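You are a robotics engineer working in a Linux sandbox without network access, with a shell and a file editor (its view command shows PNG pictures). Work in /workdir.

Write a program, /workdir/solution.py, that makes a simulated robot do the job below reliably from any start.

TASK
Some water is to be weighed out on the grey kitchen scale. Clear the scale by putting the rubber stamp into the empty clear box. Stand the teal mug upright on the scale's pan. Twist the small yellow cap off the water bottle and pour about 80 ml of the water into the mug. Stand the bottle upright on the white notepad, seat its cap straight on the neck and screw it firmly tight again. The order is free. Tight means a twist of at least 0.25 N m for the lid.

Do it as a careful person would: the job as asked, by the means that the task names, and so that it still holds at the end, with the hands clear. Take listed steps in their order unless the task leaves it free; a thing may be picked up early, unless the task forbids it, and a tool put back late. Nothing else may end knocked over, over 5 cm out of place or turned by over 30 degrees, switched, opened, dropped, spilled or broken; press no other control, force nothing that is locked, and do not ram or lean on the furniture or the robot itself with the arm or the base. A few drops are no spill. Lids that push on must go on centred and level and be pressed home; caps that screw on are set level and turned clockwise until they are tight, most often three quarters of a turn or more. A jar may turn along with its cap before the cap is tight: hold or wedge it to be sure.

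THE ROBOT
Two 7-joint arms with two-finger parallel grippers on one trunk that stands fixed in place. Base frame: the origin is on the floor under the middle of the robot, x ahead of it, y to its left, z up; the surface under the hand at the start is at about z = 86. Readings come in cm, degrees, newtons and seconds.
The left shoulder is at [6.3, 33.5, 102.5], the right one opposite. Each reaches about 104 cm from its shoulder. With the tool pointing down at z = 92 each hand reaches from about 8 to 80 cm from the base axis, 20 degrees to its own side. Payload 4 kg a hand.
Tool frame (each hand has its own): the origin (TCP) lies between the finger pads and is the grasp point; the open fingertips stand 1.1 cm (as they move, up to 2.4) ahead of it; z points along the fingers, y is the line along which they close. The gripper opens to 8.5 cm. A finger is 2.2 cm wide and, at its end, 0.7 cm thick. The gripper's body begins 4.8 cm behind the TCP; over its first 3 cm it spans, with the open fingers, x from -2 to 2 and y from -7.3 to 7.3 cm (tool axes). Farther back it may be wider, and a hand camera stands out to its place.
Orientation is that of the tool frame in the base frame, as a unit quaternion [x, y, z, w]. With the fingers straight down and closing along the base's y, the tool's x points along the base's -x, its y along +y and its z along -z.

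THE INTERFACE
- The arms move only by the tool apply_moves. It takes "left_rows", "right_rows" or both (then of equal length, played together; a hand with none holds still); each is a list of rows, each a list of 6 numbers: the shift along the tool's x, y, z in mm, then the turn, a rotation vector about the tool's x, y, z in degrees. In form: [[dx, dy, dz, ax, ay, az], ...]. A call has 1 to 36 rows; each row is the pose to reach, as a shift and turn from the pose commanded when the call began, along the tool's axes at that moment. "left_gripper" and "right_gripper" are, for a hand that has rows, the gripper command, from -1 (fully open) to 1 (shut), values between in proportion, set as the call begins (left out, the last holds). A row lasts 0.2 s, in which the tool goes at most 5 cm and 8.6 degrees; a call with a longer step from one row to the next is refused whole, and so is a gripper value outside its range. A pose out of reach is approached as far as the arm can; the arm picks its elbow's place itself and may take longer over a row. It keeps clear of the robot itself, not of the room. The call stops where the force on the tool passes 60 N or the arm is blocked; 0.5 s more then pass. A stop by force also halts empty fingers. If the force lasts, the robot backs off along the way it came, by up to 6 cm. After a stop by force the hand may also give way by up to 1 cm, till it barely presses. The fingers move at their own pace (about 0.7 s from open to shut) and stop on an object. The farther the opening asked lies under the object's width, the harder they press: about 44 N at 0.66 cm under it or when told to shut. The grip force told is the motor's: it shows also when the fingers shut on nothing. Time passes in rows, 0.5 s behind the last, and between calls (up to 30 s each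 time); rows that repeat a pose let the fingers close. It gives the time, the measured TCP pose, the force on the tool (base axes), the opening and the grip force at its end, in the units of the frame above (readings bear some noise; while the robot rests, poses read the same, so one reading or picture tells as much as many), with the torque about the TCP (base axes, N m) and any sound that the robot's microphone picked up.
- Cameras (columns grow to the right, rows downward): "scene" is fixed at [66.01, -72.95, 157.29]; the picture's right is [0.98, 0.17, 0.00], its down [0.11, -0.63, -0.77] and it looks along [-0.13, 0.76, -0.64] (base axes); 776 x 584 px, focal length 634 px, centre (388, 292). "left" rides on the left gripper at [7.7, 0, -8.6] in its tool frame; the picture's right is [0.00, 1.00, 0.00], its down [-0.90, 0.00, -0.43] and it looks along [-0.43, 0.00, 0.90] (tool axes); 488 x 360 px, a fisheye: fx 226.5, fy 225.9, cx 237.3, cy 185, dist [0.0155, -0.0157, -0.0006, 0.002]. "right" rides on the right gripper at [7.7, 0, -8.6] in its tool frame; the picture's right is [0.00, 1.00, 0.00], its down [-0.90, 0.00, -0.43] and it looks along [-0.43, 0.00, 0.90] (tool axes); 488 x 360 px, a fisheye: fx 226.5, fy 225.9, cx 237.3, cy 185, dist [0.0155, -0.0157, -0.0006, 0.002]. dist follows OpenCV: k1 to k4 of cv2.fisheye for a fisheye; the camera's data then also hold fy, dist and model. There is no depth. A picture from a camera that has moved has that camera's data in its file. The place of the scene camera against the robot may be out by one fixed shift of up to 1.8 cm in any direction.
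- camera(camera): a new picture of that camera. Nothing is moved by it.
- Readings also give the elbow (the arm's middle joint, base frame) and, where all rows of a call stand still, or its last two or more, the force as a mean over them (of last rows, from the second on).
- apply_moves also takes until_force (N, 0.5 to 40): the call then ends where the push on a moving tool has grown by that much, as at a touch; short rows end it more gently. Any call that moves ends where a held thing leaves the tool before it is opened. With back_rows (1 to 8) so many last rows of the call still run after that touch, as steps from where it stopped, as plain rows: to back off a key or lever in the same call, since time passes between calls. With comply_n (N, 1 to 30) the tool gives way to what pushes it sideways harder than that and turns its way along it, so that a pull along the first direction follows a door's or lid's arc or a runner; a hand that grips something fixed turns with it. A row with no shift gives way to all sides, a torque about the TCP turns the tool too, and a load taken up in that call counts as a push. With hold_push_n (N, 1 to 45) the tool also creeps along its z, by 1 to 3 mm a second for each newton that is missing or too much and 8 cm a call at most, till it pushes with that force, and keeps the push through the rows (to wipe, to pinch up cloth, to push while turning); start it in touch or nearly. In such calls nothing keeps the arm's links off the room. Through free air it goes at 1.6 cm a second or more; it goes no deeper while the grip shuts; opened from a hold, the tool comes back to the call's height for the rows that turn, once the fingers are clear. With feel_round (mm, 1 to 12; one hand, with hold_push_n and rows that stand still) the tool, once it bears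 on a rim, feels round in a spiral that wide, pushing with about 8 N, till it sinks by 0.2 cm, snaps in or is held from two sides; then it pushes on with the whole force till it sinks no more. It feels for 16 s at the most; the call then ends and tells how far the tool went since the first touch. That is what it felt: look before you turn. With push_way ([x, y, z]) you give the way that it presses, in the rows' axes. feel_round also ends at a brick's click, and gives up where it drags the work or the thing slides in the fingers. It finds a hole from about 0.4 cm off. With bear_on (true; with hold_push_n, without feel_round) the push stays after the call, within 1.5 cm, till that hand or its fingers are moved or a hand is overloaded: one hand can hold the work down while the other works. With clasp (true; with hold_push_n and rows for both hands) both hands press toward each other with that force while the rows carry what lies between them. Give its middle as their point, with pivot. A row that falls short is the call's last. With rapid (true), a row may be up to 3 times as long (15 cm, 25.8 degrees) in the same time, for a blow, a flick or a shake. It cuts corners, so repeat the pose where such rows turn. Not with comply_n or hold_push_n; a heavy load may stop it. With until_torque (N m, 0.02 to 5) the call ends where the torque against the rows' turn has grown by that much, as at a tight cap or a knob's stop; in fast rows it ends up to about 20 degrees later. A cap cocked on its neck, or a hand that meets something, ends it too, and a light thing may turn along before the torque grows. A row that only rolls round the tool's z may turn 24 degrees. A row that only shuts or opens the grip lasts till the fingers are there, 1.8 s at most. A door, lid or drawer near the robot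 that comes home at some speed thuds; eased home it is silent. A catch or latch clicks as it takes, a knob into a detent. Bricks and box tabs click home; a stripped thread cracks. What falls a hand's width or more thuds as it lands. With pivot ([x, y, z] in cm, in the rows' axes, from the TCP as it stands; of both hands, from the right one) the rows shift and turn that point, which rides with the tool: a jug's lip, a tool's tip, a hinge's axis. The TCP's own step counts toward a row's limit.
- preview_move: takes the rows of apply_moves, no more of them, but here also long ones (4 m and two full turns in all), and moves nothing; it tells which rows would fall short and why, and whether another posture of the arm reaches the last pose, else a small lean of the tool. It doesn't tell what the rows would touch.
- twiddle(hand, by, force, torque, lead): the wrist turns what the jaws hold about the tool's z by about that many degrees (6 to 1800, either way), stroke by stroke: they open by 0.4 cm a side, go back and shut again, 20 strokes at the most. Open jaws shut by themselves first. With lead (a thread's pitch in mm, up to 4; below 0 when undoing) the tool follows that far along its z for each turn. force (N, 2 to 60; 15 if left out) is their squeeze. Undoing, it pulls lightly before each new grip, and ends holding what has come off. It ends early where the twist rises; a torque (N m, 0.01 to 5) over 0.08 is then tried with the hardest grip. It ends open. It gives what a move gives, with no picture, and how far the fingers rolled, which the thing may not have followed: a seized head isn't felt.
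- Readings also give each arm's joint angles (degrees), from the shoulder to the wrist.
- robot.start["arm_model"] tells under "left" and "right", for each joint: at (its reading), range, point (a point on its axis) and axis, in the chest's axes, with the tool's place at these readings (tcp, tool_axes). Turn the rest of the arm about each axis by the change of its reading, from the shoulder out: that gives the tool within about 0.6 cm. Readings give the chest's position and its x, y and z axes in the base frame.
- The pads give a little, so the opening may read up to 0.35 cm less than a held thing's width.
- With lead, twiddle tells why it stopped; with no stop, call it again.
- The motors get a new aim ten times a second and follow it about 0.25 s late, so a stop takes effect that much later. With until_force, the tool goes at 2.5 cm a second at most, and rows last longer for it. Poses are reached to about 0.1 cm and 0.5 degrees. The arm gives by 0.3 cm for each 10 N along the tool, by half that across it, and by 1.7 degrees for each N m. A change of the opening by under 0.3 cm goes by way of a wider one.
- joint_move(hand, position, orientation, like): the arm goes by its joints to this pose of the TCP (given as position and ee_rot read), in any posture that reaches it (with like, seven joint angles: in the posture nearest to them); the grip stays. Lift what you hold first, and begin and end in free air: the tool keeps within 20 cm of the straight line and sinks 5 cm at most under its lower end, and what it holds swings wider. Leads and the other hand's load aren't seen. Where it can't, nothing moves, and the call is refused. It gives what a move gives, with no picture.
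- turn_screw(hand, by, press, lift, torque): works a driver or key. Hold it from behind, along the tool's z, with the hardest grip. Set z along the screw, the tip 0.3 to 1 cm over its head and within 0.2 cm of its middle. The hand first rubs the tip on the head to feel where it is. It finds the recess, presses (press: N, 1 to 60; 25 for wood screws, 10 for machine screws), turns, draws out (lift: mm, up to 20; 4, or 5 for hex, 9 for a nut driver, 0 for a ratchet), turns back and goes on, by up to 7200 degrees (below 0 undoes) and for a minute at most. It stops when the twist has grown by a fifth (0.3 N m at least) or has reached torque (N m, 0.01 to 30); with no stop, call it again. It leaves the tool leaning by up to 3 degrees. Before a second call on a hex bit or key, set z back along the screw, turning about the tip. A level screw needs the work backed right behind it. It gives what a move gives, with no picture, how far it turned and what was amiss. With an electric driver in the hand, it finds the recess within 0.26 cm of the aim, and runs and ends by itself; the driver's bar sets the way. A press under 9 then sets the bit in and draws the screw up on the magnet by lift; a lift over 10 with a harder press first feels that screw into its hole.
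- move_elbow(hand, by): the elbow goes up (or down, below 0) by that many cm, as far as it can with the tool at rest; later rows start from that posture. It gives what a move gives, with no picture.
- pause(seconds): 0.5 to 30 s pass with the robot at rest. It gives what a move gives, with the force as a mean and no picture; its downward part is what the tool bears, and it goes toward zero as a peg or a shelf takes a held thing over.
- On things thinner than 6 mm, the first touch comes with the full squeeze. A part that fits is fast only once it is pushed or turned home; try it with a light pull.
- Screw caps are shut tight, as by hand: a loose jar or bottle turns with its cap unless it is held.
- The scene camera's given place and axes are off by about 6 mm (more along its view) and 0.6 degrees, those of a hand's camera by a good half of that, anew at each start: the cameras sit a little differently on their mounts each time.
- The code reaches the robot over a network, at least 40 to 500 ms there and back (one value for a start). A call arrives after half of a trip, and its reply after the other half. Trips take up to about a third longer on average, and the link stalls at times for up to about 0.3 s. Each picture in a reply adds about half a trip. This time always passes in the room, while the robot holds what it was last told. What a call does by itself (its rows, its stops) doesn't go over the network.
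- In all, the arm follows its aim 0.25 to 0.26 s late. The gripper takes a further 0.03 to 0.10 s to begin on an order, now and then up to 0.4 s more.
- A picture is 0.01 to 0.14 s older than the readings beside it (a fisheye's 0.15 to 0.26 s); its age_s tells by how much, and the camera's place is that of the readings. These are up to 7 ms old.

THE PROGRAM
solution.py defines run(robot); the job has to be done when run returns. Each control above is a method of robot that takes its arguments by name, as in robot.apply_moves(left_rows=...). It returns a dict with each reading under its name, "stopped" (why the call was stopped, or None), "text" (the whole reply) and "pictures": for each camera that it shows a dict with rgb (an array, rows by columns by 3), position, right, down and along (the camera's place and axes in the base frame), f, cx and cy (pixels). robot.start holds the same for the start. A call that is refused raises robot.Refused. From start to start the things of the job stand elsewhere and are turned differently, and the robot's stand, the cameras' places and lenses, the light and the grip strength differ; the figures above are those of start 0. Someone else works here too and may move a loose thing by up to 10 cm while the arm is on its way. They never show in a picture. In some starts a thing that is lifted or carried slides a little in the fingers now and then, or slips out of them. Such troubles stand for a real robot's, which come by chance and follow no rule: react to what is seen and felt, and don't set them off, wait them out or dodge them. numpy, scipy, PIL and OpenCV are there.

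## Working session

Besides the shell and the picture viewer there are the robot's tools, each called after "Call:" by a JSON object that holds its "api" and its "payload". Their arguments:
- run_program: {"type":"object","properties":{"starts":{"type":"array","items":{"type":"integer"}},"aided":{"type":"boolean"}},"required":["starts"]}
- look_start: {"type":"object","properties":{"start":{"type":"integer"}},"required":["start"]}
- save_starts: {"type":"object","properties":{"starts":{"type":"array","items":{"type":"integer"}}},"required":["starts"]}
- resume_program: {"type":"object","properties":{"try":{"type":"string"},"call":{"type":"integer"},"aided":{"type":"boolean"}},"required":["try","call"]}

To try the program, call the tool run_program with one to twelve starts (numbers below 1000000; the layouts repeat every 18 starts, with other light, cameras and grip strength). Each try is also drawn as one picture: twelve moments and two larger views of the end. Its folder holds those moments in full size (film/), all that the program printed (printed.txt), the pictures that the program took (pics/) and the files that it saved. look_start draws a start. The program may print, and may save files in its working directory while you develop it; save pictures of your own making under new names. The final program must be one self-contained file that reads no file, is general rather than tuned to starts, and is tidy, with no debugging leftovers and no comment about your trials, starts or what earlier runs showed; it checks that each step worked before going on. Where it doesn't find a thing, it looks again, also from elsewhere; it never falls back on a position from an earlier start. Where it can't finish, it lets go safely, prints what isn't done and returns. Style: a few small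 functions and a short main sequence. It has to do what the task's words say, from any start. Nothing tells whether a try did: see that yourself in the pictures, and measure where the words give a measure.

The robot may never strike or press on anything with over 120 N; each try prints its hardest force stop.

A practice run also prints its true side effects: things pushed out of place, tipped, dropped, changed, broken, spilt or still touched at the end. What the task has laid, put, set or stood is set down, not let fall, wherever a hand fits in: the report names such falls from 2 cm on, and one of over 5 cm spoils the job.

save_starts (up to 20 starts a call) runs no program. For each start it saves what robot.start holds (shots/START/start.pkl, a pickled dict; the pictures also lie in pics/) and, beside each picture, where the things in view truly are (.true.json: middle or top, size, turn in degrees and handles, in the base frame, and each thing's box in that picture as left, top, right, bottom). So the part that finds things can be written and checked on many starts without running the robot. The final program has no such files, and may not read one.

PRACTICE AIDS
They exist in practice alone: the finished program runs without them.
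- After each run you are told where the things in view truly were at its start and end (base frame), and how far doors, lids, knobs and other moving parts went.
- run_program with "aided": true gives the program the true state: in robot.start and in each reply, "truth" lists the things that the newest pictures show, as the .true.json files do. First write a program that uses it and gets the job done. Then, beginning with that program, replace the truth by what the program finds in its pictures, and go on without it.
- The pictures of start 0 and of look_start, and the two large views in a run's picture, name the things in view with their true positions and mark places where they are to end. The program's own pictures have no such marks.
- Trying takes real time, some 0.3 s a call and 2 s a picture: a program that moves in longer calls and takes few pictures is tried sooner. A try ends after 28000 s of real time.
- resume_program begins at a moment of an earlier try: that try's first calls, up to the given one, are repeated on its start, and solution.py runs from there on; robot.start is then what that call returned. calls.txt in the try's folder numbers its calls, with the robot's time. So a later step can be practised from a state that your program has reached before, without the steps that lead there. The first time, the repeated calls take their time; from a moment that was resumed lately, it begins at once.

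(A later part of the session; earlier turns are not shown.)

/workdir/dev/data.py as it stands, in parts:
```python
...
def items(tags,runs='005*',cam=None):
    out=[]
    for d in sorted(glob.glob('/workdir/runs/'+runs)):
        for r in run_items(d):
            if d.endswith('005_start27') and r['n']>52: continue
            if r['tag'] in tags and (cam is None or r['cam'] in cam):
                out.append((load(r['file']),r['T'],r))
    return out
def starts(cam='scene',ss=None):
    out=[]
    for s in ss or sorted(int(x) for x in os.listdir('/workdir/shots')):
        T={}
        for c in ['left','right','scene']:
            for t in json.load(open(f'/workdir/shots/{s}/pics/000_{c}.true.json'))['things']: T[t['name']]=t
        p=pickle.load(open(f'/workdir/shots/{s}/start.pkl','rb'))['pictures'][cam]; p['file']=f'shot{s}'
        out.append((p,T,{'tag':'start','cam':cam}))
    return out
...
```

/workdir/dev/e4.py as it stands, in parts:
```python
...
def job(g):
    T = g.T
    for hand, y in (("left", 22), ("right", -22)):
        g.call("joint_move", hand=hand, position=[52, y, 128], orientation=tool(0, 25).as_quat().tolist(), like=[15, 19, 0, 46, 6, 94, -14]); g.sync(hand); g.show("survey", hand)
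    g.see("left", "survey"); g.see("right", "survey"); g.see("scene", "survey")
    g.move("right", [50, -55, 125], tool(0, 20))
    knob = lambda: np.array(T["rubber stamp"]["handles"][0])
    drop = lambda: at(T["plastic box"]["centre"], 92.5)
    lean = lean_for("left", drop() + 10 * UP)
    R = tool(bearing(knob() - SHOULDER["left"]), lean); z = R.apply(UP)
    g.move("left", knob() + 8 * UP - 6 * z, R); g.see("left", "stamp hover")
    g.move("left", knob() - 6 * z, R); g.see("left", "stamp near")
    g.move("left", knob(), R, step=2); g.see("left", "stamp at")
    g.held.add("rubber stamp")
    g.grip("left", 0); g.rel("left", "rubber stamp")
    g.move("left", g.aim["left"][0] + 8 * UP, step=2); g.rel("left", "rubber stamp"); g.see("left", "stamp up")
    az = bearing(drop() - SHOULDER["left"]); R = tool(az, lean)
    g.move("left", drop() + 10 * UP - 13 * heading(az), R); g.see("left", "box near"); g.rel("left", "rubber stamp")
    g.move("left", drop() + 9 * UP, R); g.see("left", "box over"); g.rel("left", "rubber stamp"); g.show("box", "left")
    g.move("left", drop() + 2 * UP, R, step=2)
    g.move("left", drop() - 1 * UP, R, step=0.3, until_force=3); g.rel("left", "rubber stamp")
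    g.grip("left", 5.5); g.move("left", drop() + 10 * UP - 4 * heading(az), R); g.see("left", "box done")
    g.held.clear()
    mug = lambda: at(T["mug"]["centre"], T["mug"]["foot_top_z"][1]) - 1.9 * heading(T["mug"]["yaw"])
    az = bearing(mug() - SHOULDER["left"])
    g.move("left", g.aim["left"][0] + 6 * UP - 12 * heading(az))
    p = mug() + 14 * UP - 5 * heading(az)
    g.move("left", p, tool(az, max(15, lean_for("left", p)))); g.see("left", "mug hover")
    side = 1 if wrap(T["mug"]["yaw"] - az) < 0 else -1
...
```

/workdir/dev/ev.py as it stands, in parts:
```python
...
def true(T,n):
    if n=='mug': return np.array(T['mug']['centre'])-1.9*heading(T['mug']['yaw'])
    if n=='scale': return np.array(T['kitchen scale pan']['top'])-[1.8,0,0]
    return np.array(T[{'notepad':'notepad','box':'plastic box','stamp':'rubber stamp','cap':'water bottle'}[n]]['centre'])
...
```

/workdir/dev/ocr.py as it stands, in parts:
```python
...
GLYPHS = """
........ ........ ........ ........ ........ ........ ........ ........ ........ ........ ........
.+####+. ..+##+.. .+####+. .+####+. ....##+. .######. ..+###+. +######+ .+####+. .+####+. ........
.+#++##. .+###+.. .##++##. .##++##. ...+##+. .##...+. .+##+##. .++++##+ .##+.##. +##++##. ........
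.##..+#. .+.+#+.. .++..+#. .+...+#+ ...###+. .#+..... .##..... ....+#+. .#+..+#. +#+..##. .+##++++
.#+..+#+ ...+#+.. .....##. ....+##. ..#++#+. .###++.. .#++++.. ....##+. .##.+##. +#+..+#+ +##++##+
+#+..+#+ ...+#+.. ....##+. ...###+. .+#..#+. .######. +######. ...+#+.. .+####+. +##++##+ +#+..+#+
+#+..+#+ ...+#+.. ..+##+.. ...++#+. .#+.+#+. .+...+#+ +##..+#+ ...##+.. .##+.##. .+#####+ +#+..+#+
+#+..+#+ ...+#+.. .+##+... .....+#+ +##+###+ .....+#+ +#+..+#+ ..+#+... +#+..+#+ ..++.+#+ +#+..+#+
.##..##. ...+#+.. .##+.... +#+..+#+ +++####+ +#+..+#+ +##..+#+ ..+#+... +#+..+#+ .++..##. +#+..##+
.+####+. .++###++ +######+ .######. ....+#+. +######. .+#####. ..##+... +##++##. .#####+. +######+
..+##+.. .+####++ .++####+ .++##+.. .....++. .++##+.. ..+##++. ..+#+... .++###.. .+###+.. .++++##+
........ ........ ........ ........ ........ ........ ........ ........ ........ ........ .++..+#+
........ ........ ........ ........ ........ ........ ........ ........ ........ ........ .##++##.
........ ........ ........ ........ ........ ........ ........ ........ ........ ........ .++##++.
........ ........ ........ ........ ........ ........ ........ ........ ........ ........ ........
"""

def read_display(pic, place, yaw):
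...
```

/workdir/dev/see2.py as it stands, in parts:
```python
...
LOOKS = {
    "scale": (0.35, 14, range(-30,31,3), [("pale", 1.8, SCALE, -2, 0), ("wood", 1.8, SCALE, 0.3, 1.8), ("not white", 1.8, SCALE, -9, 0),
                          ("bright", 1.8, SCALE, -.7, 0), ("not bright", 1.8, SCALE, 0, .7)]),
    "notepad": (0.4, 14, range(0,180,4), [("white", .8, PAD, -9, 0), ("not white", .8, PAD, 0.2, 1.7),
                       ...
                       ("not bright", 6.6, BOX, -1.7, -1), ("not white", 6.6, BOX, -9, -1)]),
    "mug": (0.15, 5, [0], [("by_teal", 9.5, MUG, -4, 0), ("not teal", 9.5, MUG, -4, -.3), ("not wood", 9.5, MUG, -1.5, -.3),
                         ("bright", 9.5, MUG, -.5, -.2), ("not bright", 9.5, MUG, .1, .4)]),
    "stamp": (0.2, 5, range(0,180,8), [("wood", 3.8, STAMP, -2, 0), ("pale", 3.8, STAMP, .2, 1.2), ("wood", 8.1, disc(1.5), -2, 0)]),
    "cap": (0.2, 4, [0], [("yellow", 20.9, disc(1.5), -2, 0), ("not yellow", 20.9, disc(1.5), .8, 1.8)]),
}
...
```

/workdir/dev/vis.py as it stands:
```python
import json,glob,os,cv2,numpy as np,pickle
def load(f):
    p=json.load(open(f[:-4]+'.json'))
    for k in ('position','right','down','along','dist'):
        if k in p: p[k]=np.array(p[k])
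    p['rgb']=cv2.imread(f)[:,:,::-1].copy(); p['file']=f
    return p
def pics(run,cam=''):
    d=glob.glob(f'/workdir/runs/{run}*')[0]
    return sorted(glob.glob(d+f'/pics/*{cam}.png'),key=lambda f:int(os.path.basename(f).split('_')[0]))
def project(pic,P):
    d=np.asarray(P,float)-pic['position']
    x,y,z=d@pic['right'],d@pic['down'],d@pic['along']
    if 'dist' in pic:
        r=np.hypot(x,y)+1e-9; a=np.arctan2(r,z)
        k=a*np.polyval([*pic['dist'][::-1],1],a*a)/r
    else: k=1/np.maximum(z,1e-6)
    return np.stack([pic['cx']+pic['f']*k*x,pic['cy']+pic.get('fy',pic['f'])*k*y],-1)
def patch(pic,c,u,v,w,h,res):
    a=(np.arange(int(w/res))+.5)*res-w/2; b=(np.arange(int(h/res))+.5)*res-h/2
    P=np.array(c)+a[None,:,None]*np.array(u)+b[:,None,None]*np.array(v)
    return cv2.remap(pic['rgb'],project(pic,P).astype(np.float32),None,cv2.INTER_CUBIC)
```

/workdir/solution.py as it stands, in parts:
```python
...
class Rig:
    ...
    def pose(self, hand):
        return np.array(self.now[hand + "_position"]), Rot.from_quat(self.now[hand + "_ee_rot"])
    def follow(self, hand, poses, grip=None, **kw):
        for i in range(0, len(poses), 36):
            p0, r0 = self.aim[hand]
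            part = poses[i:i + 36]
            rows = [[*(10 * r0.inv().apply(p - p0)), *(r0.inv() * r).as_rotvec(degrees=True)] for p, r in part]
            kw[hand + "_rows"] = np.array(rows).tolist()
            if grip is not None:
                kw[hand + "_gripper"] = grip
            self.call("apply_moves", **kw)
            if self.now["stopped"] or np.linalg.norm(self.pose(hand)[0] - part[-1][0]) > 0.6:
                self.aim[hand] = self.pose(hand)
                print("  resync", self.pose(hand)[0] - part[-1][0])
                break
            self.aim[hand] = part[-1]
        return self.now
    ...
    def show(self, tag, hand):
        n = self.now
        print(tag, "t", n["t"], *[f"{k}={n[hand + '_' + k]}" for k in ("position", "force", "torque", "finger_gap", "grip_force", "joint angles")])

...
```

```bash
cd /workdir; cat > dev/main.py <<'E'
"""Clear the scale, stand the mug on it, pour 80 ml, cap the bottle and stand it on the notepad.

Lengths are in cm and angles in degrees, in the base frame. A thing's place is the middle of its foot.
The left hand moves the stamp, the mug and the cap and reads the display; the right hand has the bottle.
"""
from collections import namedtuple
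from types import SimpleNamespace

import cv2
import numpy as np
from scipy.optimize import least_squares
from scipy.spatial.transform import Rotation

WATER = 80  # g
TIGHT = 0.5  # N m
TABLE = 86.0
SCALE_HEIGHT, MUG_HEIGHT, KNOB_HEIGHT, LIP_HEIGHT = 1.8, 9.5, 6.1, 21.3
CARRY_HOLD, NECK_HOLD = 10.5, 12.0  # grip heights on the bottle; from the upper one the camera sees the cap
CAP_HOLD = 2.5  # TCP over the lower edge of the cap, which is held with the fingertips
UP = np.array([0.0, 0.0, 1.0])
OVERHEAD = [15, 19, 0, 46, 6, 94, -14]  # arm postures
SIDEWAYS = [-60, 60, -65, 100, -30, 60, 110]


class Trouble(Exception):
    """A step did not work out."""


# ---------------------------------------------------------------- geometry

def heading(yaw):
    return np.array([np.cos(np.radians(yaw)), np.sin(np.radians(yaw)), 0.0])


def wrap(angle):
    return (angle + 180) % 360 - 180


def at(place, z):
    return np.array([place[0], place[1], z], float)


def apart(a, b):
    return np.hypot(a[0] - b[0], a[1] - b[1])


def ramp(x, low, high):
    return np.clip((x - low) / (high - low), 0, 1)


def tool(yaw, lean=0.0):
    """Fingers down with the camera toward yaw, then swung up toward yaw by lean."""
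    return Rotation.from_euler("ZYX", [yaw, -lean, 180], degrees=True)


def outside(shape, u, v):
    """Signed distance from a rounded oblong: (length, width, corner radius, shift along u)."""
    length, width, corner, shift = shape
    a, b = abs(u - shift) - length / 2 + corner, abs(v) - width / 2 + corner
    return np.hypot(np.maximum(a, 0), np.maximum(b, 0)) + np.minimum(np.maximum(a, b), 0) - corner


def on_scale(scale, ahead=1.8, left=0.0):
    """A point on top of the scale; the middle of the pan unless told otherwise."""
    return scale.place + ahead * heading(scale.yaw) + left * heading(scale.yaw + 90) + SCALE_HEIGHT * UP


def covers(thing, shape, place, margin=0.0):
    offset = place - thing.place
    return outside(shape, offset @ heading(thing.yaw), offset @ heading(thing.yaw + 90)) < -margin


def skirt(path, obstacle, radius):
    """Bend a path round an obstacle."""
    away = (path - obstacle) * [1, 1, 0]
    distance = np.linalg.norm(away, axis=1, keepdims=True) + 1e-6
    radius = min(radius, distance[0, 0], distance[-1, 0])
    return path + away / distance * np.maximum(radius - distance, 0)


# ---------------------------------------------------------------- seeing

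SCALE, NOTEPAD, BOX = (22, 17, 1.8, 0), (21, 14.8, 0, 0), (17.4, 13.2, 1.2, 0)
MUG, HANDLE, STAMP, DISC = (7.8, 7.8, 3.9, 0), (2.6, 1.2, 0, 6.2), (6.2, 3.2, 0.2, 0), (3, 3, 1.5, 0)

# A band is (cue, height, shape, from, to): the cue is expected between these distances from the shape's edge.
Stencil = namedtuple("Stencil", "least_score cell size yaws bands")
STENCILS = {
    "scale": Stencil(0.4, 0.35, 15, range(-30, 31, 3), [
        ("pale", 1.8, SCALE, -2, 0), ("wood", 1.8, SCALE, 0.3, 1.8), ("not white", 1.8, SCALE, -9, 0),
        ("bright", 1.8, SCALE, -0.7, 0), ("not bright", 1.8, SCALE, 0, 0.7)]),
    "notepad": Stencil(0.25, 0.4, 15, range(0, 180, 4), [
        ("white", 0.8, NOTEPAD, -9, 0), ("not white", 0.8, NOTEPAD, 0.2, 1.7),
        ("bright", 0.8, NOTEPAD, -0.7, 0), ("not bright", 0.8, NOTEPAD, 0, 0.7)]),
    "box": Stencil(0.25, 0.3, 12, range(0, 180, 3), [
        ("pale", 6.6, BOX, -9, 0), ("not white", 6.6, BOX, -9, -1), ("bright", 6.6, BOX, -0.7, 0),
        ("not bright", 6.6, BOX, 0.2, 0.9), ("not bright", 6.6, BOX, -1.7, -1)]),
    "mug": Stencil(0.3, 0.15, 5, [0], [
        ("by teal", 9.5, MUG, -4, 0), ("not teal", 9.5, MUG, -4, -0.4), ("not wood", 9.5, MUG, -1.5, -0.4),
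        ("bright", 9.5, MUG, -0.3, -0.1), ("bright", 9.5, MUG, -0.25, -0.05), ("not bright", 9.5, MUG, 0.2, 0.45)]),
    "handle": Stencil(0.2, 0.15, 8, range(0, 360, 6), [("teal", 7.5, HANDLE, -1, 0)]),
    "stamp": Stencil(0.6, 0.2, 5, range(0, 180, 10), [
        ("wood", 2, STAMP, -2, 0), ("pale", 2, STAMP, 0.2, 1.2), ("wood", 6.3, DISC, -2, 0)]),
    "bottle": Stencil(0.22, 0.2, 4, [0], [("yellow", 20.9, DISC, -2, 0), ("not yellow", 20.9, DISC, 0.8, 1.8)]),
    "cap": Stencil(0.3, 0.2, 4, [0], [("yellow", 0.7, DISC, -2, 0), ("not yellow", 0.7, DISC, 0.8, 1.8)]),
    "bare table": Stencil(0.93, 0.3, 5, [0], [("not pale", 0, DISC, -2, 3), ("wood", 0, DISC, -2, 3)]),
}
Sighting = namedtuple("Sighting", "score place yaw")

# Outlines of the yellow parts as (radius, height) circles: the neck's ring, ring and cap, the cap alone.
RING = [(1.46, 20.0), (1.46, 20.4)]
CAPPED = [(1.48, 20.0), (1.53, 20.7), (1.48, 21.9)]
CAP = [(1.53, 0.2), (1.48, 1.4)]
WAYS = np.array([heading(yaw) for yaw in range(0, 360, 10)])

GLYPHS = """
........ ........ ........ ........ ........ ........ ........ ........ ........ ........ ........
.+####+. ..+##+.. .+####+. .+####+. ....##+. .######. ..+###+. +######+ .+####+. .+####+. ........
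.+#++##. .+###+.. .##++##. .##++##. ...+##+. .##...+. .+##+##. .++++##+ .##+.##. +##++##. ........
.##..+#. .+.+#+.. .++..+#. .+...+#+ ...###+. .#+..... .##..... ....+#+. .#+..+#. +#+..##. .+##++++
.#+..+#+ ...+#+.. .....##. ....+##. ..#++#+. .###++.. .#++++.. ....##+. .##.+##. +#+..+#+ +##++##+
+#+..+#+ ...+#+.. ....##+. ...###+. .+#..#+. .######. +######. ...+#+.. .+####+. +##++##+ +#+..+#+
+#+..+#+ ...+#+.. ..+##+.. ...++#+. .#+.+#+. .+...+#+ +##..+#+ ...##+.. .##+.##. .+#####+ +#+..+#+
+#+..+#+ ...+#+.. .+##+... .....+#+ +##+###+ .....+#+ +#+..+#+ ..+#+... +#+..+#+ ..++.+#+ +#+..+#+
.##..##. ...+#+.. .##+.... +#+..+#+ +++####+ +#+..+#+ +##..+#+ ..+#+... +#+..+#+ .++..##. +#+..##+
.+####+. .++###++ +######+ .######. ....+#+. +######. .+#####. ..##+... +##++##. .#####+. +######+
..+##+.. .+####++ .++####+ .++##+.. .....++. .++##+.. ..+##++. ..+#+... .++###.. .+###+.. .++++##+
........ ........ ........ ........ ........ ........ ........ ........ ........ ........ .++..+#+
........ ........ ........ ........ ........ ........ ........ ........ ........ ........ .##++##.
........ ........ ........ ........ ........ ........ ........ ........ ........ ........ .++##++.
........ ........ ........ ........ ........ ........ ........ ........ ........ ........ ........
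"""


def project(picture, points):
    """Pixels of base-frame points in a hand's fisheye picture."""
    offset = points - picture["position"]
    x, y, z = (offset @ picture[axis] for axis in ("right", "down", "along"))
    radial = np.hypot(x, y) + 1e-9
    angle = np.arctan2(radial, z)
    gain = angle * np.polyval([*picture["dist"][::-1], 1], angle ** 2) / radial
    return np.stack([picture["cx"] + picture["f"] * gain * x, picture["cy"] + picture["fy"] * gain * y], -1)


def sample(picture, image, points):
    return cv2.remap(np.float32(image), np.float32(project(picture, points)), None, cv2.INTER_LINEAR)


def cues(picture):
    """Maps from 0 to 1 of what each pixel looks like; the table's wood is the gauge of light and colour cast."""
    rgb = cv2.GaussianBlur(np.float32(picture["rgb"]) / 255, (0, 0), 0.6)
    hue, sat, val = cv2.split(cv2.cvtColor(rgb, cv2.COLOR_RGB2HSV))
    r, g, b = cv2.split(np.log(rgb + 0.02))
    table = (abs(hue - 29) < 14) & (abs(sat - 0.47) < 0.2) & (val > 0.25)
    warmth, light = (np.median((r - b)[table]), np.median(g[table])) if table.any() else (0.6, -0.7)
    blue = np.maximum(b, light - 0.7)
    teal = ramp(abs(hue - 180), 25, 18) * ramp(sat, 0.2, 0.32) * ramp(val, 0.06, 0.12)
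    maps = {
        "pale": ramp((r - b) / warmth, 0.7, 0.3) * ramp(g - light, -0.8, -0.5) * ramp(sat, 0.5, 0.35),
        "wood": ramp((r - b) / warmth, 0.2, 0.5) * ramp(val, 0.1, 0.2),
        "white": ramp(np.minimum(r, b) - light, 0.3, 0.5),
        "bright": 0.5 + 0.5 * np.tanh((blue - cv2.GaussianBlur(blue, (0, 0), 4)) / 0.06),
        "yellow": ramp(abs(hue - 43), 9, 6.5) * ramp(sat, 0.56, 0.66) * ramp(val, 0.15, 0.25),
        "teal": teal,
        "by teal": cv2.dilate(cv2.erode(teal, np.ones((3, 3))), np.ones((81, 81))),
    }
    return {**maps, **{"not " + name: 1 - image for name, image in maps.items()}}


def match(picture, name, near, span=(13, 13)):
    """The best fit of a thing's stencil to the picture, as seen from above, within span of near."""
    stencil, maps = STENCILS[name], cues(picture)
    cell = stencil.cell

    def grid(reach):
        return np.meshgrid(*[cell * np.arange(-(r // cell), r // cell + 1) for r in reach], indexing="ij")

    x, y = grid(np.add(span, stencil.size))
    u, v = grid([stencil.size] * 2)
    views = [sample(picture, maps[cue], near + np.dstack([x, y, 0 * x + z])) for cue, z, *_ in stencil.bands]
    fits = []
    for yaw in stencil.yaws:
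        c, s, _ = heading(yaw)
        score = 1.0
        for view, (_, _, shape, low, high) in zip(views, stencil.bands):
            edge = outside(shape, c * u + s * v, c * v - s * u)
            band = np.float32(ramp(edge - low, -cell / 2, cell / 2) * ramp(high - edge, -cell / 2, cell / 2))
            score = score * cv2.matchTemplate(view, band / band.sum(), cv2.TM_CCORR)
        peak = np.unravel_index(score.argmax(), score.shape) - np.array(score.shape) // 2
        fits.append(Sighting(score.max(), near + cell * at(peak, 0), yaw))
    return max(fits, key=lambda fit: fit.score)


def sight(picture, name, near, span=(13, 13), strictness=1.0):
    """Like match, but None unless the fit is a good one."""
    fit = match(picture, name, near, span)
    return fit if fit.score > strictness * STENCILS[name].least_score else None


def yellow_outline(picture, middle):
    """How far the yellow part near this point reaches in the picture along each of WAYS."""
    r, g, b = cv2.split(cv2.GaussianBlur(np.float32(picture["rgb"]), (0, 0), 0.7))
    gold = np.minimum(r, g) - b - 0.6 * abs(r - g)
    radius = 3.6 * picture["f"] / np.linalg.norm(middle - picture["position"])
    pixels = np.dstack(np.indices(gold.shape)[::-1])
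    window = np.linalg.norm(pixels - project(picture, middle), axis=2) < radius
    ground, peak = np.percentile(gold[window], [60, 99.5]) if window.any() else (0, 0)
    if peak - ground < 25:
        raise Trouble("nothing yellow is where the cap or the neck should be")
    mask = window & (gold > 0.7 * max(ground, 0) + 0.3 * peak)
    _, labels = cv2.connectedComponents(cv2.dilate(np.uint8(mask), np.ones((int(radius / 7) + 1, 3))))
    blob = mask & (labels == np.bincount(labels[mask], gold[mask] ** 2).argmax())
    return (pixels[blob] @ WAYS[:, :2].T).max(0) + 0.3


def fit_outline(picture, outline, circles, place, height_known=False):
    """The place of an upright round part that has this outline."""
    body = np.vstack([radius * WAYS + height * UP for radius, height in circles])
    stiffness = [0.1, 0.1, 1000 if height_known else 0.1]

    def misfit(shift):
        reach = (project(picture, place + shift + body) @ WAYS[:, :2].T).max(0)
        return np.r_[reach - outline, stiffness * shift]

    fit = least_squares(misfit, np.zeros(3), loss="soft_l1")
    if np.sqrt(np.mean(fit.fun ** 2)) > 0.12 * outline.mean():
        raise Trouble("the cap or the neck does not look upright and whole")
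    return place + fit.x


def see_neck(hand, place):
    """The bottle from the side: its place, and the height of its yellow parts over their width."""
    picture = hand.look()
    outline = yellow_outline(picture, place + 20.8 * UP)
    stack = (outline[9] + outline[27]) / (outline[0] + outline[18])
    capped = stack > 0.4
    place = fit_outline(picture, outline, CAPPED if capped else RING, place)
    return SimpleNamespace(place=place, stack=stack, capped=capped)


def read_display(picture, scale):
    """The three digits before the display's 'g', or None."""
    rows, columns = np.mgrid[-60:60, -100:100][..., None] * 0.0467
    face = on_scale(scale, -8.6 - rows, 0.5 - columns)
    ink = -sample(picture, picture["rgb"].mean(2), face)
    art = [[[".+#".index(c) for c in word] for word in line.split()] for line in GLYPHS.strip().splitlines()]
    glyphs = [cv2.GaussianBlur(cv2.resize(g, None, fx=3, fy=3), (0, 0), 1) for g in np.float32(art).swapaxes(0, 1)]
    *digits, unit = [cv2.matchTemplate(ink, glyph, cv2.TM_CCOEFF_NORMED) for glyph in glyphs]
    digits = [cv2.dilate(digit, np.ones((5, 5))) for digit in digits]
    slots = np.array([np.roll(digits, shift, axis=2) for shift in (85, 61, 37)])
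    score = np.minimum(unit, slots.max(1).min(0))
    row, column = np.unravel_index((score + unit).argmax(), score.shape)
    return int(slots[:, :, row, column].argmax(1) @ [100, 10, 1]) if score[row, column] > 0.75 else None


# ---------------------------------------------------------------- moving

class Hand:
    """One arm with its gripper, its camera and its latest readings."""

    def __init__(self, robot, side):
        self.robot, self.side, self.reply = robot, side, robot.start
        self.sign = 1 if side == "left" else -1
        self.shoulder = np.array([6.0, 33.0 * self.sign, 102.5])

    def read(self, name):
        return np.array(self.reply[f"{self.side}_{name}"])

    @property
    def place(self):
        return self.read("position")

    @property
    def turn(self):
        return Rotation.from_quat(self.read("ee_rot"))

    def look(self):
        return self.robot.camera(camera=self.side)["pictures"][self.side]

    def holds(self, narrowest=0.3, widest=7.0):
        return self.read("grip_force") > 5 and narrowest < self.read("finger_gap") < widest

    def facing(self, place):
        x, y, _ = place - self.shoulder
        return np.degrees(np.arctan2(y, x))

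    def stretch(self, place, turn):
        """Distance from the shoulder to the wrist at this pose."""
        return np.linalg.norm(place - 31 * turn.apply(UP) - self.shoulder)

    def lean_to_reach(self, place, yaw):
        return next((lean for lean in range(0, 75, 3) if self.stretch(place, tool(yaw, lean)) < 71), 75)

    def call(self, control, **arguments):
        """Use a control; gives the reason why it stopped early, or ''."""
        try:
            self.reply = getattr(self.robot, control)(**arguments)
        except self.robot.Refused as refusal:
            raise Trouble(f"{control} was refused: {refusal}") from None
        return self.reply["stopped"] or ""

    def play(self, rows, **options):
        return self.call("apply_moves", **{f"{self.side}_rows": np.array(rows, float).tolist()}, **options)

    def grip(self, gap):
        self.play([[0] * 6], **{f"{self.side}_gripper": 1 - 2 * min(float(gap), 8.5) / 8.5})

    def roll(self, angle):
        self.play([[0, 0, 0, 0, 0, a] for a in np.linspace(0, angle, int(abs(angle) / 20) + 2)[1:]])

    def follow(self, poses, step=4.0, touch=None):
        """Go through these poses in straight lines. With touch (N), stop at a touch and tell whether there was one."""
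        path = []
        for (start, first), (end, last) in zip([(self.place, self.turn)] + poses, poses):
            swing = (first.inv() * last).as_rotvec()
            count = int(max(np.linalg.norm(end - start) / step, np.degrees(np.linalg.norm(swing)) / 7)) + 1
            path += [(start + k * (end - start), first * Rotation.from_rotvec(k * swing))
                     for k in np.arange(1, count + 1) / count]
        for begin in range(0, len(path), 36):
            back = self.turn.inv()
            rows = [[*10 * back.apply(place - self.place), *(back * turn).as_rotvec(degrees=True)]
                    for place, turn in path[begin:begin + 36]]
            stopped = self.play(rows, **({"until_force": touch} if touch else {}))
            if touch and "force" in stopped:
                return True
            if stopped:
                raise Trouble(stopped)
        if np.linalg.norm(self.place - poses[-1][0]) > 2:
            raise Trouble(f"the {self.side} hand fell short")
        return False

    def move(self, place, turn=None, **options):
        return self.follow([(place, self.turn if turn is None else turn)], **options)

    def reach_in(self, place):
        """The last few cm to a thing, by feel."""
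        if self.move(place, step=0.4, touch=4):
            raise Trouble(f"the {self.side} fingers met something")

    def lower(self):
        """Go down until the held thing stands on something."""
        self.move(at(self.place, TABLE + 1), step=0.3, touch=4)

    def let_go(self):
        """Open the fingers and draw them back."""
        self.grip(self.read("finger_gap") + 2.6)
        self.withdraw()

    def withdraw(self):
        """Back off and rise over everything on the table."""
        if self.place[2] > TABLE + 28:
            return
        self.play([[0, 0, -20 * k, 0, 0, 0] for k in range(1, 5)])
        yaw, pitch, _ = self.turn.as_euler("ZYX", degrees=True)
        above = at(self.place, TABLE + 31)
        self.move(above, tool(yaw, max(-pitch, self.lean_to_reach(above, yaw))))

    def swing(self, place, turn, posture=OVERHEAD):
        """Go by the joints to a pose high over the table."""
        self.withdraw()
        stopped = self.call("joint_move", hand=self.side, position=[float(x) for x in place],
                            orientation=turn.as_quat().tolist(), like=posture)
        if stopped:
            raise Trouble(stopped)

    def stand_by(self):
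        """Wait at the side, with the camera on the middle of the table."""
        self.swing([50, 36 * self.sign, 128], tool(-30 * self.sign, 35))


# ---------------------------------------------------------------- finding and carrying

def survey(hand, *names):
    """Find things anywhere on the table, from one lookout after another."""
    found = dict.fromkeys(names)
    for x, y, yaw, lean in (52, 22, 0, 25), (34, 28, 0, 15), (60, 6, -20, 40):
        hand.swing([x, y * hand.sign, TABLE + 42], tool(yaw * hand.sign, lean))
        picture = hand.look()
        found = {name: found[name] or sight(picture, name, at((62, 0), TABLE), (44, 58)) for name in names}
        if all(found.values()):
            return list(found.values())
    raise Trouble("not found: " + ", ".join(name for name in names if not found[name]))


def confirm(hand, name, place, slack=3.0):
    """Look again at a thing, which should still be about where it was."""
    seen = sight(hand.look(), name, place, strictness=0.7)
    if not seen or apart(seen.place, place) > slack:
        raise Trouble(f"the {name} is not where it should be")
    return seen


def track(watcher, name, target, go_over):
    """Bring a load over its target, and follow the target if the other hand sees that it was moved."""
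    for _ in range(3):
        go_over(target)
        seen = sight(watcher.look(), name, target.place)
        if not seen or apart(seen.place, target.place) < 2.5:
            return target
        target = seen
    raise Trouble(f"the {name} keeps moving")


def carry(hand, path, turn, weight=0.0):
    """Carry a load along a path in short legs, feeling after each that it still hangs in the fingers."""
    first = hand.turn
    swing = (first.inv() * turn).as_rotvec() / len(path)
    poses = [(place, first * Rotation.from_rotvec(k * swing)) for k, place in enumerate(path, 1)]
    for begin in range(0, len(poses), 5):
        hand.follow(poses[begin:begin + 5], step=2.5)
        if not hand.holds() or weight and hand.read("force")[2] > -weight / 2:
            raise Trouble(f"the load slipped in the {hand.side} hand")


def line(start, end):
    return np.linspace(start, end, int(np.linalg.norm(end - start) / 2) + 2)


def lift(hand, by, weight=0.0):
    carry(hand, line(hand.place, hand.place + by * UP), hand.turn, weight)


def shut_on(hand, name, narrowest, widest):
    hand.grip(0)
    if not hand.holds(narrowest, widest):
        raise Trouble(f"the fingers did not get the {name}")


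# ---------------------------------------------------------------- stamp and mug

def stamp_into_box(job):
    left = job.left
    job.right.stand_by()
    scale, box = survey(left, "scale", "box")
    picture = left.look()
    job.box = box
    if sight(picture, "stamp", box.place, (4, 4)):
        return
    stamp = match(picture, "stamp", on_scale(scale, 0), (12, 10))
    lean = left.lean_to_reach(box.place + 17 * UP, left.facing(box.place))
    turn = tool(left.facing(stamp.place), lean)
    left.grip(7.5)
    for height, slack in (8, 3), (0, 1.5):
        left.move(stamp.place + (KNOB_HEIGHT + height) * UP - 6 * turn.apply(UP), turn)
        stamp = confirm(left, "stamp", stamp.place, slack)
    left.reach_in(stamp.place + KNOB_HEIGHT * UP)
    shut_on(left, "stamp", 2.2, 3.5)
    lift(left, 8)
    job.box = track(job.right, "box", box, lambda goal: carry(
        left, line(left.place, at(goal.place, left.place[2])), tool(left.facing(goal.place), lean)))
    left.lower()
    left.grip(5.5)
    left.move(left.place + 10 * UP - 4 * heading(left.facing(left.place)))
    confirm(left, "stamp", job.box.place, 5)


def pinch_mug(hand, mug, pan):
    """Take the mug by its rim; gives the tool's pose for the pan that leaves the handle clear of the bottle."""
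    yaw = hand.facing(mug.place)
    above = mug.place + 24 * UP - 5 * heading(yaw)
    hand.grip(3.8)
    hand.move(above, tool(yaw, max(15, hand.lean_to_reach(above, yaw))))
    mug = confirm(hand, "mug", mug.place)
    handle = match(hand.look(), "handle", mug.place, (0, 0)).yaw
    from_bottle = wrap(handle + hand.facing(pan) - yaw + 155)
    extra = np.copysign(max(0, 70 - abs(from_bottle)), from_bottle)
    yaw, pan_yaw = yaw - extra / 2, hand.facing(pan) + extra / 2
    side = np.copysign(90, wrap(yaw - handle))
    rim, pan_rim = (3.7 * heading(y + side) + (MUG_HEIGHT - 0.8) * UP for y in (yaw, pan_yaw))
    lean = max(hand.lean_to_reach(mug.place + rim + 7 * UP, yaw), hand.lean_to_reach(pan + pan_rim + 7 * UP, pan_yaw))
    hand.move(mug.place + rim + 6 * UP - 2.5 * heading(yaw), tool(yaw, lean))
    mug = confirm(hand, "mug", mug.place, 1.5)
    hand.move(mug.place + rim + 3.8 * UP)
    hand.reach_in(mug.place + rim)
    shut_on(hand, "mug", 0.3, 1.3)
    return pan_rim, tool(pan_yaw, lean)


def mug_onto_scale(job):
    left = job.left
    scale, mug = survey(left, "scale", "mug")
    if covers(scale, SCALE, mug.place):
        mug = confirm(left, "mug", mug.place + SCALE_HEIGHT * UP)
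    if apart(mug.place, on_scale(scale)) > 2.5:
        rim, turn = pinch_mug(left, mug, on_scale(scale))
        lift(left, 3, weight=3)
        scale = track(job.right, "scale", scale, lambda goal: carry(
            left, line(left.place, at(on_scale(goal) + rim, left.place[2])), turn, weight=3))
        left.lower()
        left.let_go()
    left.move(on_scale(scale) + [-8, 8, 28], tool(-25, 25))
    job.scale = confirm(left, "scale", scale.place)
    job.mug = confirm(left, "mug", on_scale(job.scale), 3.2)


# ---------------------------------------------------------------- bottle

def side_grip(hand, place):
    """A nearly level tool, turned so that the arm is neither cramped nor stretched at the bottle."""
    turns = [tool(yaw, 82) for yaw in np.linspace(hand.facing(place), 90, 40)]
    return min(turns, key=lambda turn: abs(hand.stretch(place + NECK_HOLD * UP, turn) - 55))


def approach_bottle(job):
    """Find the bottle and bring the open jaws round it."""
    right = job.right
    right.grip(8.5)
    bottle, job.notepad = survey(right, "bottle", "notepad")
    turn = side_grip(right, bottle.place)
    ahead = turn.apply(UP) * [1, 1, 0]
    right.swing(bottle.place + 32 * UP - 14 * ahead, turn, SIDEWAYS)
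    place = confirm(right, "bottle", bottle.place).place
    for back in 14, 6:
        right.move(place + NECK_HOLD * UP - back * ahead, turn, step=3)
        place = at(see_neck(right, place).place, TABLE)
    right.move(place + NECK_HOLD * UP - 5 * ahead, turn)
    right.reach_in(place + NECK_HOLD * UP)


def hold_bottle(job, height):
    """Let the bottle stand by itself and take a fresh, square grip on it; gives the view of its neck."""
    right = job.right
    if right.holds(4.5):
        right.lower()
        right.grip(8.5)
    else:
        approach_bottle(job)
    right.move(at(right.place, TABLE + NECK_HOLD))
    neck = see_neck(right, at(right.place, TABLE))
    right.move(at(neck.place, TABLE + height))
    shut_on(right, "bottle", 5.3, 6.8)
    return see_neck(right, at(right.place, TABLE)) if height == NECK_HOLD else neck


def carry_bottle(job, goal, turn):
    path = line(job.right.place, at(goal, job.right.place[2]))
    carry(job.right, skirt(skirt(path, job.box.place, 16), job.mug.place, 20), turn, weight=3.2)


def bare_spot(picture, wish):
    """The first free piece of table at or to the left of this point."""
    for shift in range(0, 13, 3):
        if sight(picture, "bare table", wish + [0, shift, 0], (0, 0)):
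            return wish + [0, shift, 0]
    raise Trouble("there is no free room in front of the scale")


def fetch_bottle(job):
    """Bring the bottle in front of the scale, where both hands reach it."""
    front = at(on_scale(job.scale) - [21, 0, 0], TABLE)
    job.left.swing(front + [-6, 10, 36], tool(0, 22))
    picture = job.left.look()
    job.bottle_spot = bare_spot(picture, front)
    job.cap_spot = bare_spot(picture, job.bottle_spot + [0, 21, 0])
    job.left.stand_by()
    hold_bottle(job, CARRY_HOLD)
    lift(job.right, 2.5, weight=3.2)
    carry_bottle(job, job.bottle_spot, tool(100, 82))


def bottle_onto_notepad(job):
    right = job.right
    job.left.swing([55, 12, 128], tool(-60, 35))
    hold_bottle(job, CARRY_HOLD)
    lift(right, 2.5, weight=3.2)
    track(job.left, "notepad", job.notepad, lambda goal: carry_bottle(job, goal.place, side_grip(right, goal.place)))
    right.lower()
    right.let_go()
    job.left.stand_by()
    bottle, job.notepad = survey(right, "bottle", "notepad")
    if not covers(job.notepad, NOTEPAD, bottle.place, 3.5):
        raise Trouble("the bottle is not wholly on the notepad")


# ---------------------------------------------------------------- cap

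def centre_over(hand, place, circles):
    """Hover over a yellow part and place it from two opposite sides, which cancels the camera's own error."""
    top = circles[-1][1]
    hand.move(place + (top + 5.5) * UP, tool(hand.facing(place)))
    fits = []
    for angle in 90, -180:
        hand.roll(angle)
        picture = hand.look()
        outline = yellow_outline(picture, place + (top - 0.7) * UP)
        fits.append(fit_outline(picture, outline, circles, place, height_known=True))
    if apart(*fits) > 2.2:
        raise Trouble("the cap was moved")
    return np.mean(fits, axis=0)


def unwind(hand):
    hand.roll(-hand.read("joint angles")[6])


def lay_cap_down(job):
    left = job.left
    lift(left, 3)
    unwind(left)
    turn = tool(left.facing(job.cap_spot))
    left.follow([(left.place + [0, 12, 0], turn), (job.cap_spot + 12 * UP, turn), (job.cap_spot + 4 * UP, turn)], step=3)
    left.lower()
    left.let_go()


def uncap(job):
    left = job.left
    neck = hold_bottle(job, NECK_HOLD)
    if not neck.capped:
        return
    job.tight_stack = job.tight_stack or neck.stack
    left.swing(at(neck.place, TABLE + 32), tool(left.facing(neck.place)))
    left.grip(5.5)
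    place = centre_over(left, at(neck.place, TABLE), CAPPED)
    job.neck_error = neck.place - place
    left.move(place + (LIP_HEIGHT + 3) * UP)
    left.reach_in(place + (LIP_HEIGHT + 1.3) * UP)
    if "come off" not in left.call("twiddle", hand="left", by=-900, force=20, torque=1.5, lead=-3):
        raise Trouble("the cap did not come off")
    lay_cap_down(job)
    if see_neck(job.right, place).capped:
        raise Trouble("the cap is still on the bottle")


def pick_cap_up(job):
    left = job.left
    left.withdraw()
    left.grip(5.5)
    left.move(job.cap_spot + [-6, 0, 31], tool(0, 15))
    cap = sight(left.look(), "cap", job.cap_spot) or survey(left, "cap")[0]
    left.move(cap.place + 26 * UP, tool(left.facing(cap.place)))
    place = centre_over(left, cap.place, CAP)
    unwind(left)
    left.move(place + 4 * UP, tool(left.facing(place)))
    left.reach_in(place + CAP_HOLD * UP)
    shut_on(left, "cap", 2.8, 3.5)


def seat_cap(hand, place):
    """Set the held cap level on the neck; tells whether it sank onto the thread."""
    turn = tool(hand.facing(place))
    lip = place + (LIP_HEIGHT + CAP_HOLD) * UP
    hand.follow([(at(hand.place, lip[2] + 2.5), hand.turn), (lip + 2.5 * UP, turn)], step=3)
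    hand.move(lip + 0.4 * UP, turn, step=1)
    if not hand.holds(2.8, 3.5):
        raise Trouble("the cap slipped")
    hand.play([[0] * 6] * 3, hold_push_n=8, feel_round=5)
    return hand.place[2] < lip[2] - 0.3


def recap(job):
    left = job.left
    if hold_bottle(job, NECK_HOLD).capped:
        uncap(job)
    pick_cap_up(job)
    place = at(see_neck(job.right, at(job.right.place, TABLE)).place - job.neck_error, TABLE)
    if not seat_cap(left, place):
        lay_cap_down(job)
        raise Trouble("the cap did not sink onto the neck")
    stopped = left.call("twiddle", hand="left", by=900, force=30, torque=TIGHT, lead=3)
    left.grip(5.5)
    left.withdraw()
    unwind(left)
    neck = see_neck(job.right, place)
    print(f"cap: {stopped}; height to width {neck.stack:.2f}, at first {job.tight_stack:.2f}")
    if "torque asked for" not in stopped or not neck.capped or neck.stack > job.tight_stack + 0.045:
        raise Trouble("the cap is not screwed home")


# ---------------------------------------------------------------- water

DISPLAY_VIEWS = [((-8, 14, 10), -55, 35), ((-3, 18, 12), -80, 40), ((4, 16, 8), -100, 45)]


def face_display(job, view):
    offset, yaw, lean = view
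    job.left.move(on_scale(job.scale, -8.6, 1) + offset, tool(yaw, lean))


def weigh(job):
    """Read the display, from other sides if need be."""
    for view in [None] + DISPLAY_VIEWS:
        if view:
            face_display(job, view)
        grams = read_display(job.left.look(), job.scale)
        if grams is not None:
            return grams
    raise Trouble("the display cannot be read")


def pouring_pose(mug, lip, upright, tilt):
    """The hand's pose that tips the lip (given in the tool's axes) over the mug and keeps the foot off the scale."""
    turn = Rotation.from_rotvec(tilt * heading(100), degrees=True) * upright
    c, s, _ = heading(tilt)
    short = max(1.3, 22 - LIP_HEIGHT * s)
    height = max(MUG_HEIGHT + 3.6, 2.2 + LIP_HEIGHT * c + 3.2 * s)
    return mug.place - short * heading(10) + height * UP - turn.apply(lip), turn


def meter_out(job, pose):
    """Tip on in steps that shrink as the display nears the goal."""
    poured, gain = weigh(job) - job.tare, 0
    while poured + gain / 2 < WATER - 1.5:
        job.tilt += np.clip((WATER - poured - 2 * gain) / 50, 0.15 * (gain < 2), 1.2)
        if job.tilt > 100 or poured < -20:
            raise Trouble("no water arrives on the scale")
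        job.right.follow([pose(job.tilt)] * 4)
        if not job.right.holds(5.3):
            raise Trouble("the bottle slipped")
        gain = weigh(job) - job.tare - poured
        poured += gain


def pour(job):
    right = job.right
    mug_onto_scale(job)
    job.left.move(job.left.place + [-8, 10, 0])
    face_display(job, DISPLAY_VIEWS[0])
    job.tare = job.tare or weigh(job)
    hold_bottle(job, CARRY_HOLD)
    upright = right.turn
    lip = upright.inv().apply((LIP_HEIGHT - CARRY_HOLD) * UP)
    lift(right, 2.5, weight=3.2)
    home = right.place

    def pose(tilt):
        return pouring_pose(job.mug, lip, upright, tilt)

    try:
        right.follow([pose(tilt) for tilt in np.linspace(0, job.tilt, 24)], step=1.5)
        meter_out(job, pose)
    finally:
        tilt = np.degrees((right.turn * upright.inv()).magnitude())
        right.follow([pose(tilt) for tilt in np.linspace(tilt, 0, 21)[1:]] + [(home, upright)], step=1.5)
        job.tilt -= 2
    poured = weigh(job) - job.tare
    print(f"poured {poured} g")
    if poured < WATER - 6:
        raise Trouble("there is too little water in the mug")


# ---------------------------------------------------------------- the job

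STEPS = [
    ("put the stamp into the box", stamp_into_box),
    ("stand the mug on the scale", mug_onto_scale),
    ("fetch the bottle", fetch_bottle),
    ("twist the cap off", uncap),
    ("pour the water", pour),
    ("screw the cap on", recap),
    ("stand the bottle on the notepad", bottle_onto_notepad),
]


def free(hand):
    """Set down what the hand holds and get clear of it."""
    try:
        if hand.holds():
            hand.lower()
        hand.let_go()
    except Trouble as trouble:
        print(f"while freeing the {hand.side} hand: {trouble}")


def attempt(job, name, step):
    """Each step begins with a look at how things stand, so it can simply be tried again."""
    for _ in range(4):
        try:
            step(job)
            return True
        except Trouble as trouble:
            print(f"{name}: {trouble}")
            free(job.left)
    return False


def run(robot):
    job = SimpleNamespace(left=Hand(robot, "left"), right=Hand(robot, "right"), tare=None, tight_stack=None, tilt=66.0)
    for done, (name, step) in enumerate(STEPS):
        if not attempt(job, name, step):
            free(job.right)
            print("Not done:", "; ".join(name for name, _ in STEPS[done:]))
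            return
    print("Done.")
E
cat > dev/shim.py <<'E'


# ---- practice-only logging
import json as _json, time as _time, traceback as _tb
_LOG = []; _N = [0]; _T = {}; _run = run; _match = match; _rd = read_display; _fo = fit_outline
def _where():
    return ">".join(f.name for f in _tb.extract_stack() if f.name in globals() and f.name not in ("run", "attempt", "_where", "match", "sight", "read_display", "fit_outline") and not f.name.startswith("_"))
class _Spy:
    def __init__(s, r): s.r = r; s.start = r.start; s.Refused = r.Refused
    def __getattr__(s, name):
        def f(**kw):
            t0 = _time.time(); r = getattr(s.r, name)(**kw); _N[0] += 1
            _LOG.append(dict(n=_N[0], name=name, where=_where(), real=_time.time() - t0, kw={k: (len(v) if k.endswith("rows") else v) for k, v in kw.items()}, **{k: v for k, v in r.items() if k not in ("pictures", "text")}))
            return r
        return f
def match(p, name, near, span=(13, 13)):
    r = _match(p, name, near, span); _LOG.append(dict(n=_N[0], name="match", where=_where(), what=name, near=near, score=float(r.score), place=r.place, yaw=r.yaw)); return r
def read_display(p, s):
    r = _rd(p, s); _LOG.append(dict(n=_N[0], name="read", where=_where(), grams=r)); return r
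def fit_outline(p, o, c, place, **k):
    r = _fo(p, o, c, place, **k); _LOG.append(dict(n=_N[0], name="fit", where=_where(), near=place, place=r, stack=float((o[9] + o[27]) / (o[0] + o[18])))); return r
def run(robot):
    try: _run(_Spy(robot))
    finally: _json.dump(_LOG, open("log.json", "w"), default=lambda a: a.tolist())
E
cat > dev/show.py <<'E'
import json,sys,glob,numpy as np
np.set_printoptions(precision=2,suppress=True)
d=glob.glob(f'/workdir/runs/{sys.argv[1]}')[0]; a,b=int(sys.argv[2]),int(sys.argv[3]); kinds=sys.argv[4] if len(sys.argv)>4 else 'mc'
t=0
for r in json.load(open(d+'/log.json')):
    t=r.get('t',t)
    if not a<=r['n']<=b or r['name']=='camera': continue
    w=r['where'].split('>')[-1]
    if r['name'] in('match','fit','read'):
        if 'm' in kinds: print(r['n'],t,w,r['name'],*[np.round(r[k],2) if k!='what' and r[k] is not None else r[k] for k in('what','score','place','yaw','stack','grams') if k in r])
    elif 'c' in kinds or r.get('heard') or (r['stopped'] and 'as was asked' not in r['stopped']):
        h=r['kw'].get('hand') or ('left' if 'left_rows' in r['kw'] else 'right')
        print(r['n'],t,w,r['name'][:5],h[0],np.round(r[h+'_position'],2),'F',r[h+'_force'],'g',r[h+'_finger_gap'],r[h+'_grip_force'],r.get('heard',''),r.get('fingers rolled',''),(r['stopped'] or '').split(': ')[-1][:50])
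E
cat dev/main.py dev/shim.py > solution.py; cd dev; python3 - <<'E'
from data import *
import main as M, time
from ev import true
class H:
    def __init__(s,p): s.p=p
    def look(s): return s.p
for p,T,r in items(['survey'],cam=['left'])[:2]:
    for n in('scale','box','mug','notepad','bottle'):
        t0=time.process_time(); print(n,M.match(p,n,M.at((62,0),86),(44,58)),round(time.process_time()-t0,2))
for p,T,r in items(['mug hover']):
    m=M.match(p,'mug',M.at(true(T,'mug'),86)); h=M.match(p,'handle',m.place,(0,0)); print(round(h.score,2),M.wrap(h.yaw-T['mug']['yaw']),end='; ')
for p,T,r in items(['display'])[:9]:
    print(M.read_display(p,M.Sighting(1,M.at(true(T,'scale'),86),0)),end=' ')
E={}
for t in('bottle pre','bottle near','bottle open','cap up','pad over'):
    e=[]
    for p,T,r in items([t],cam=['right']):
        if '27' in p['file'][:30]: continue
        c=M.at(T['water bottle']['centre'],T['water bottle']['foot_top_z'][0]); n=M.see_neck(H(p),c); h=M.np.degrees(np.arctan2(*p['along'][1::-1]))
        e.append([(n.place-c)@M.heading(h),(n.place-c)@M.heading(h+90),n.stack])
    E[t]=np.array(e); print(t,E[t].mean(0),E[t][:,2])
print((E['cap up']-E['bottle open']).T)
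E
```

```text
scale Sighting(score=np.float32(0.68526673), place=array([59.2, 11.2, 86. ]), yaw=0) 0.42
box Sighting(score=np.float32(0.35613135), place=array([88.7, -6.6, 86. ]), yaw=81) 0.67
mug Sighting(score=np.float32(0.5869715), place=array([61.1 , 41.85, 86.  ]), yaw=0) 0.37
notepad Sighting(score=np.float32(0.5236424), place=array([ 46.4, -20.8,  86. ]), yaw=48) 0.48
bottle Sighting(score=np.float32(0.8661971), place=array([ 81. , -31.2,  86. ]), yaw=0) 0.07
scale Sighting(score=np.float32(0.7024729), place=array([59.2 ,  5.95, 86.  ]), yaw=0) 0.29
box Sighting(score=np.float32(0.31577554), place=array([ 75.2, -14.7,  86. ]), yaw=168) 0.59
mug Sighting(score=np.float32(0.8067237), place=array([49.4, 21. , 86. ]), yaw=0) 0.34
notepad Sighting(score=np.float32(0.546237), place=array([ 50.4, -14.8,  86. ]), yaw=80) 0.45
bottle Sighting(score=np.float32(0.55048054), place=array([ 40. , -32.8,  86. ]), yaw=0) 0.08
0.65 -1.0; 0.51 -3.0; 0.65 2.0; 0.6 -1.0; 0.6 1.0; 0.71 0.0; 0.7 0.0; 0.77 -3.0; 300 300 300 300 300 300 300 300 300 bottle pre [1.16 0.04 0.63] [0.62 0.61 0.65 0.62 0.64 0.64 0.63]
bottle near [0.28 0.02 0.65] [0.65 0.67 0.65 0.66 0.66 0.63 0.65]
bottle open [-0.11 -0.01  0.71] [0.71 0.71 0.72 0.72 0.7  0.71 0.71]
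cap up [-0.16 -0.03  0.21] [0.21 0.2  0.2  0.22 0.21 0.22 0.21]
pad over [0.05 0.02 0.72] [0.7  0.71 0.71 0.71 0.78 0.72 0.71]
[[-0.05 -0.14 -0.08 -0.05 -0.08  0.02 -0.01]
 [-0.05  0.03 -0.06  0.    0.01  0.08 -0.14]
 [-0.5  -0.51 -0.52 -0.5  -0.5  -0.49 -0.5 ]]
```

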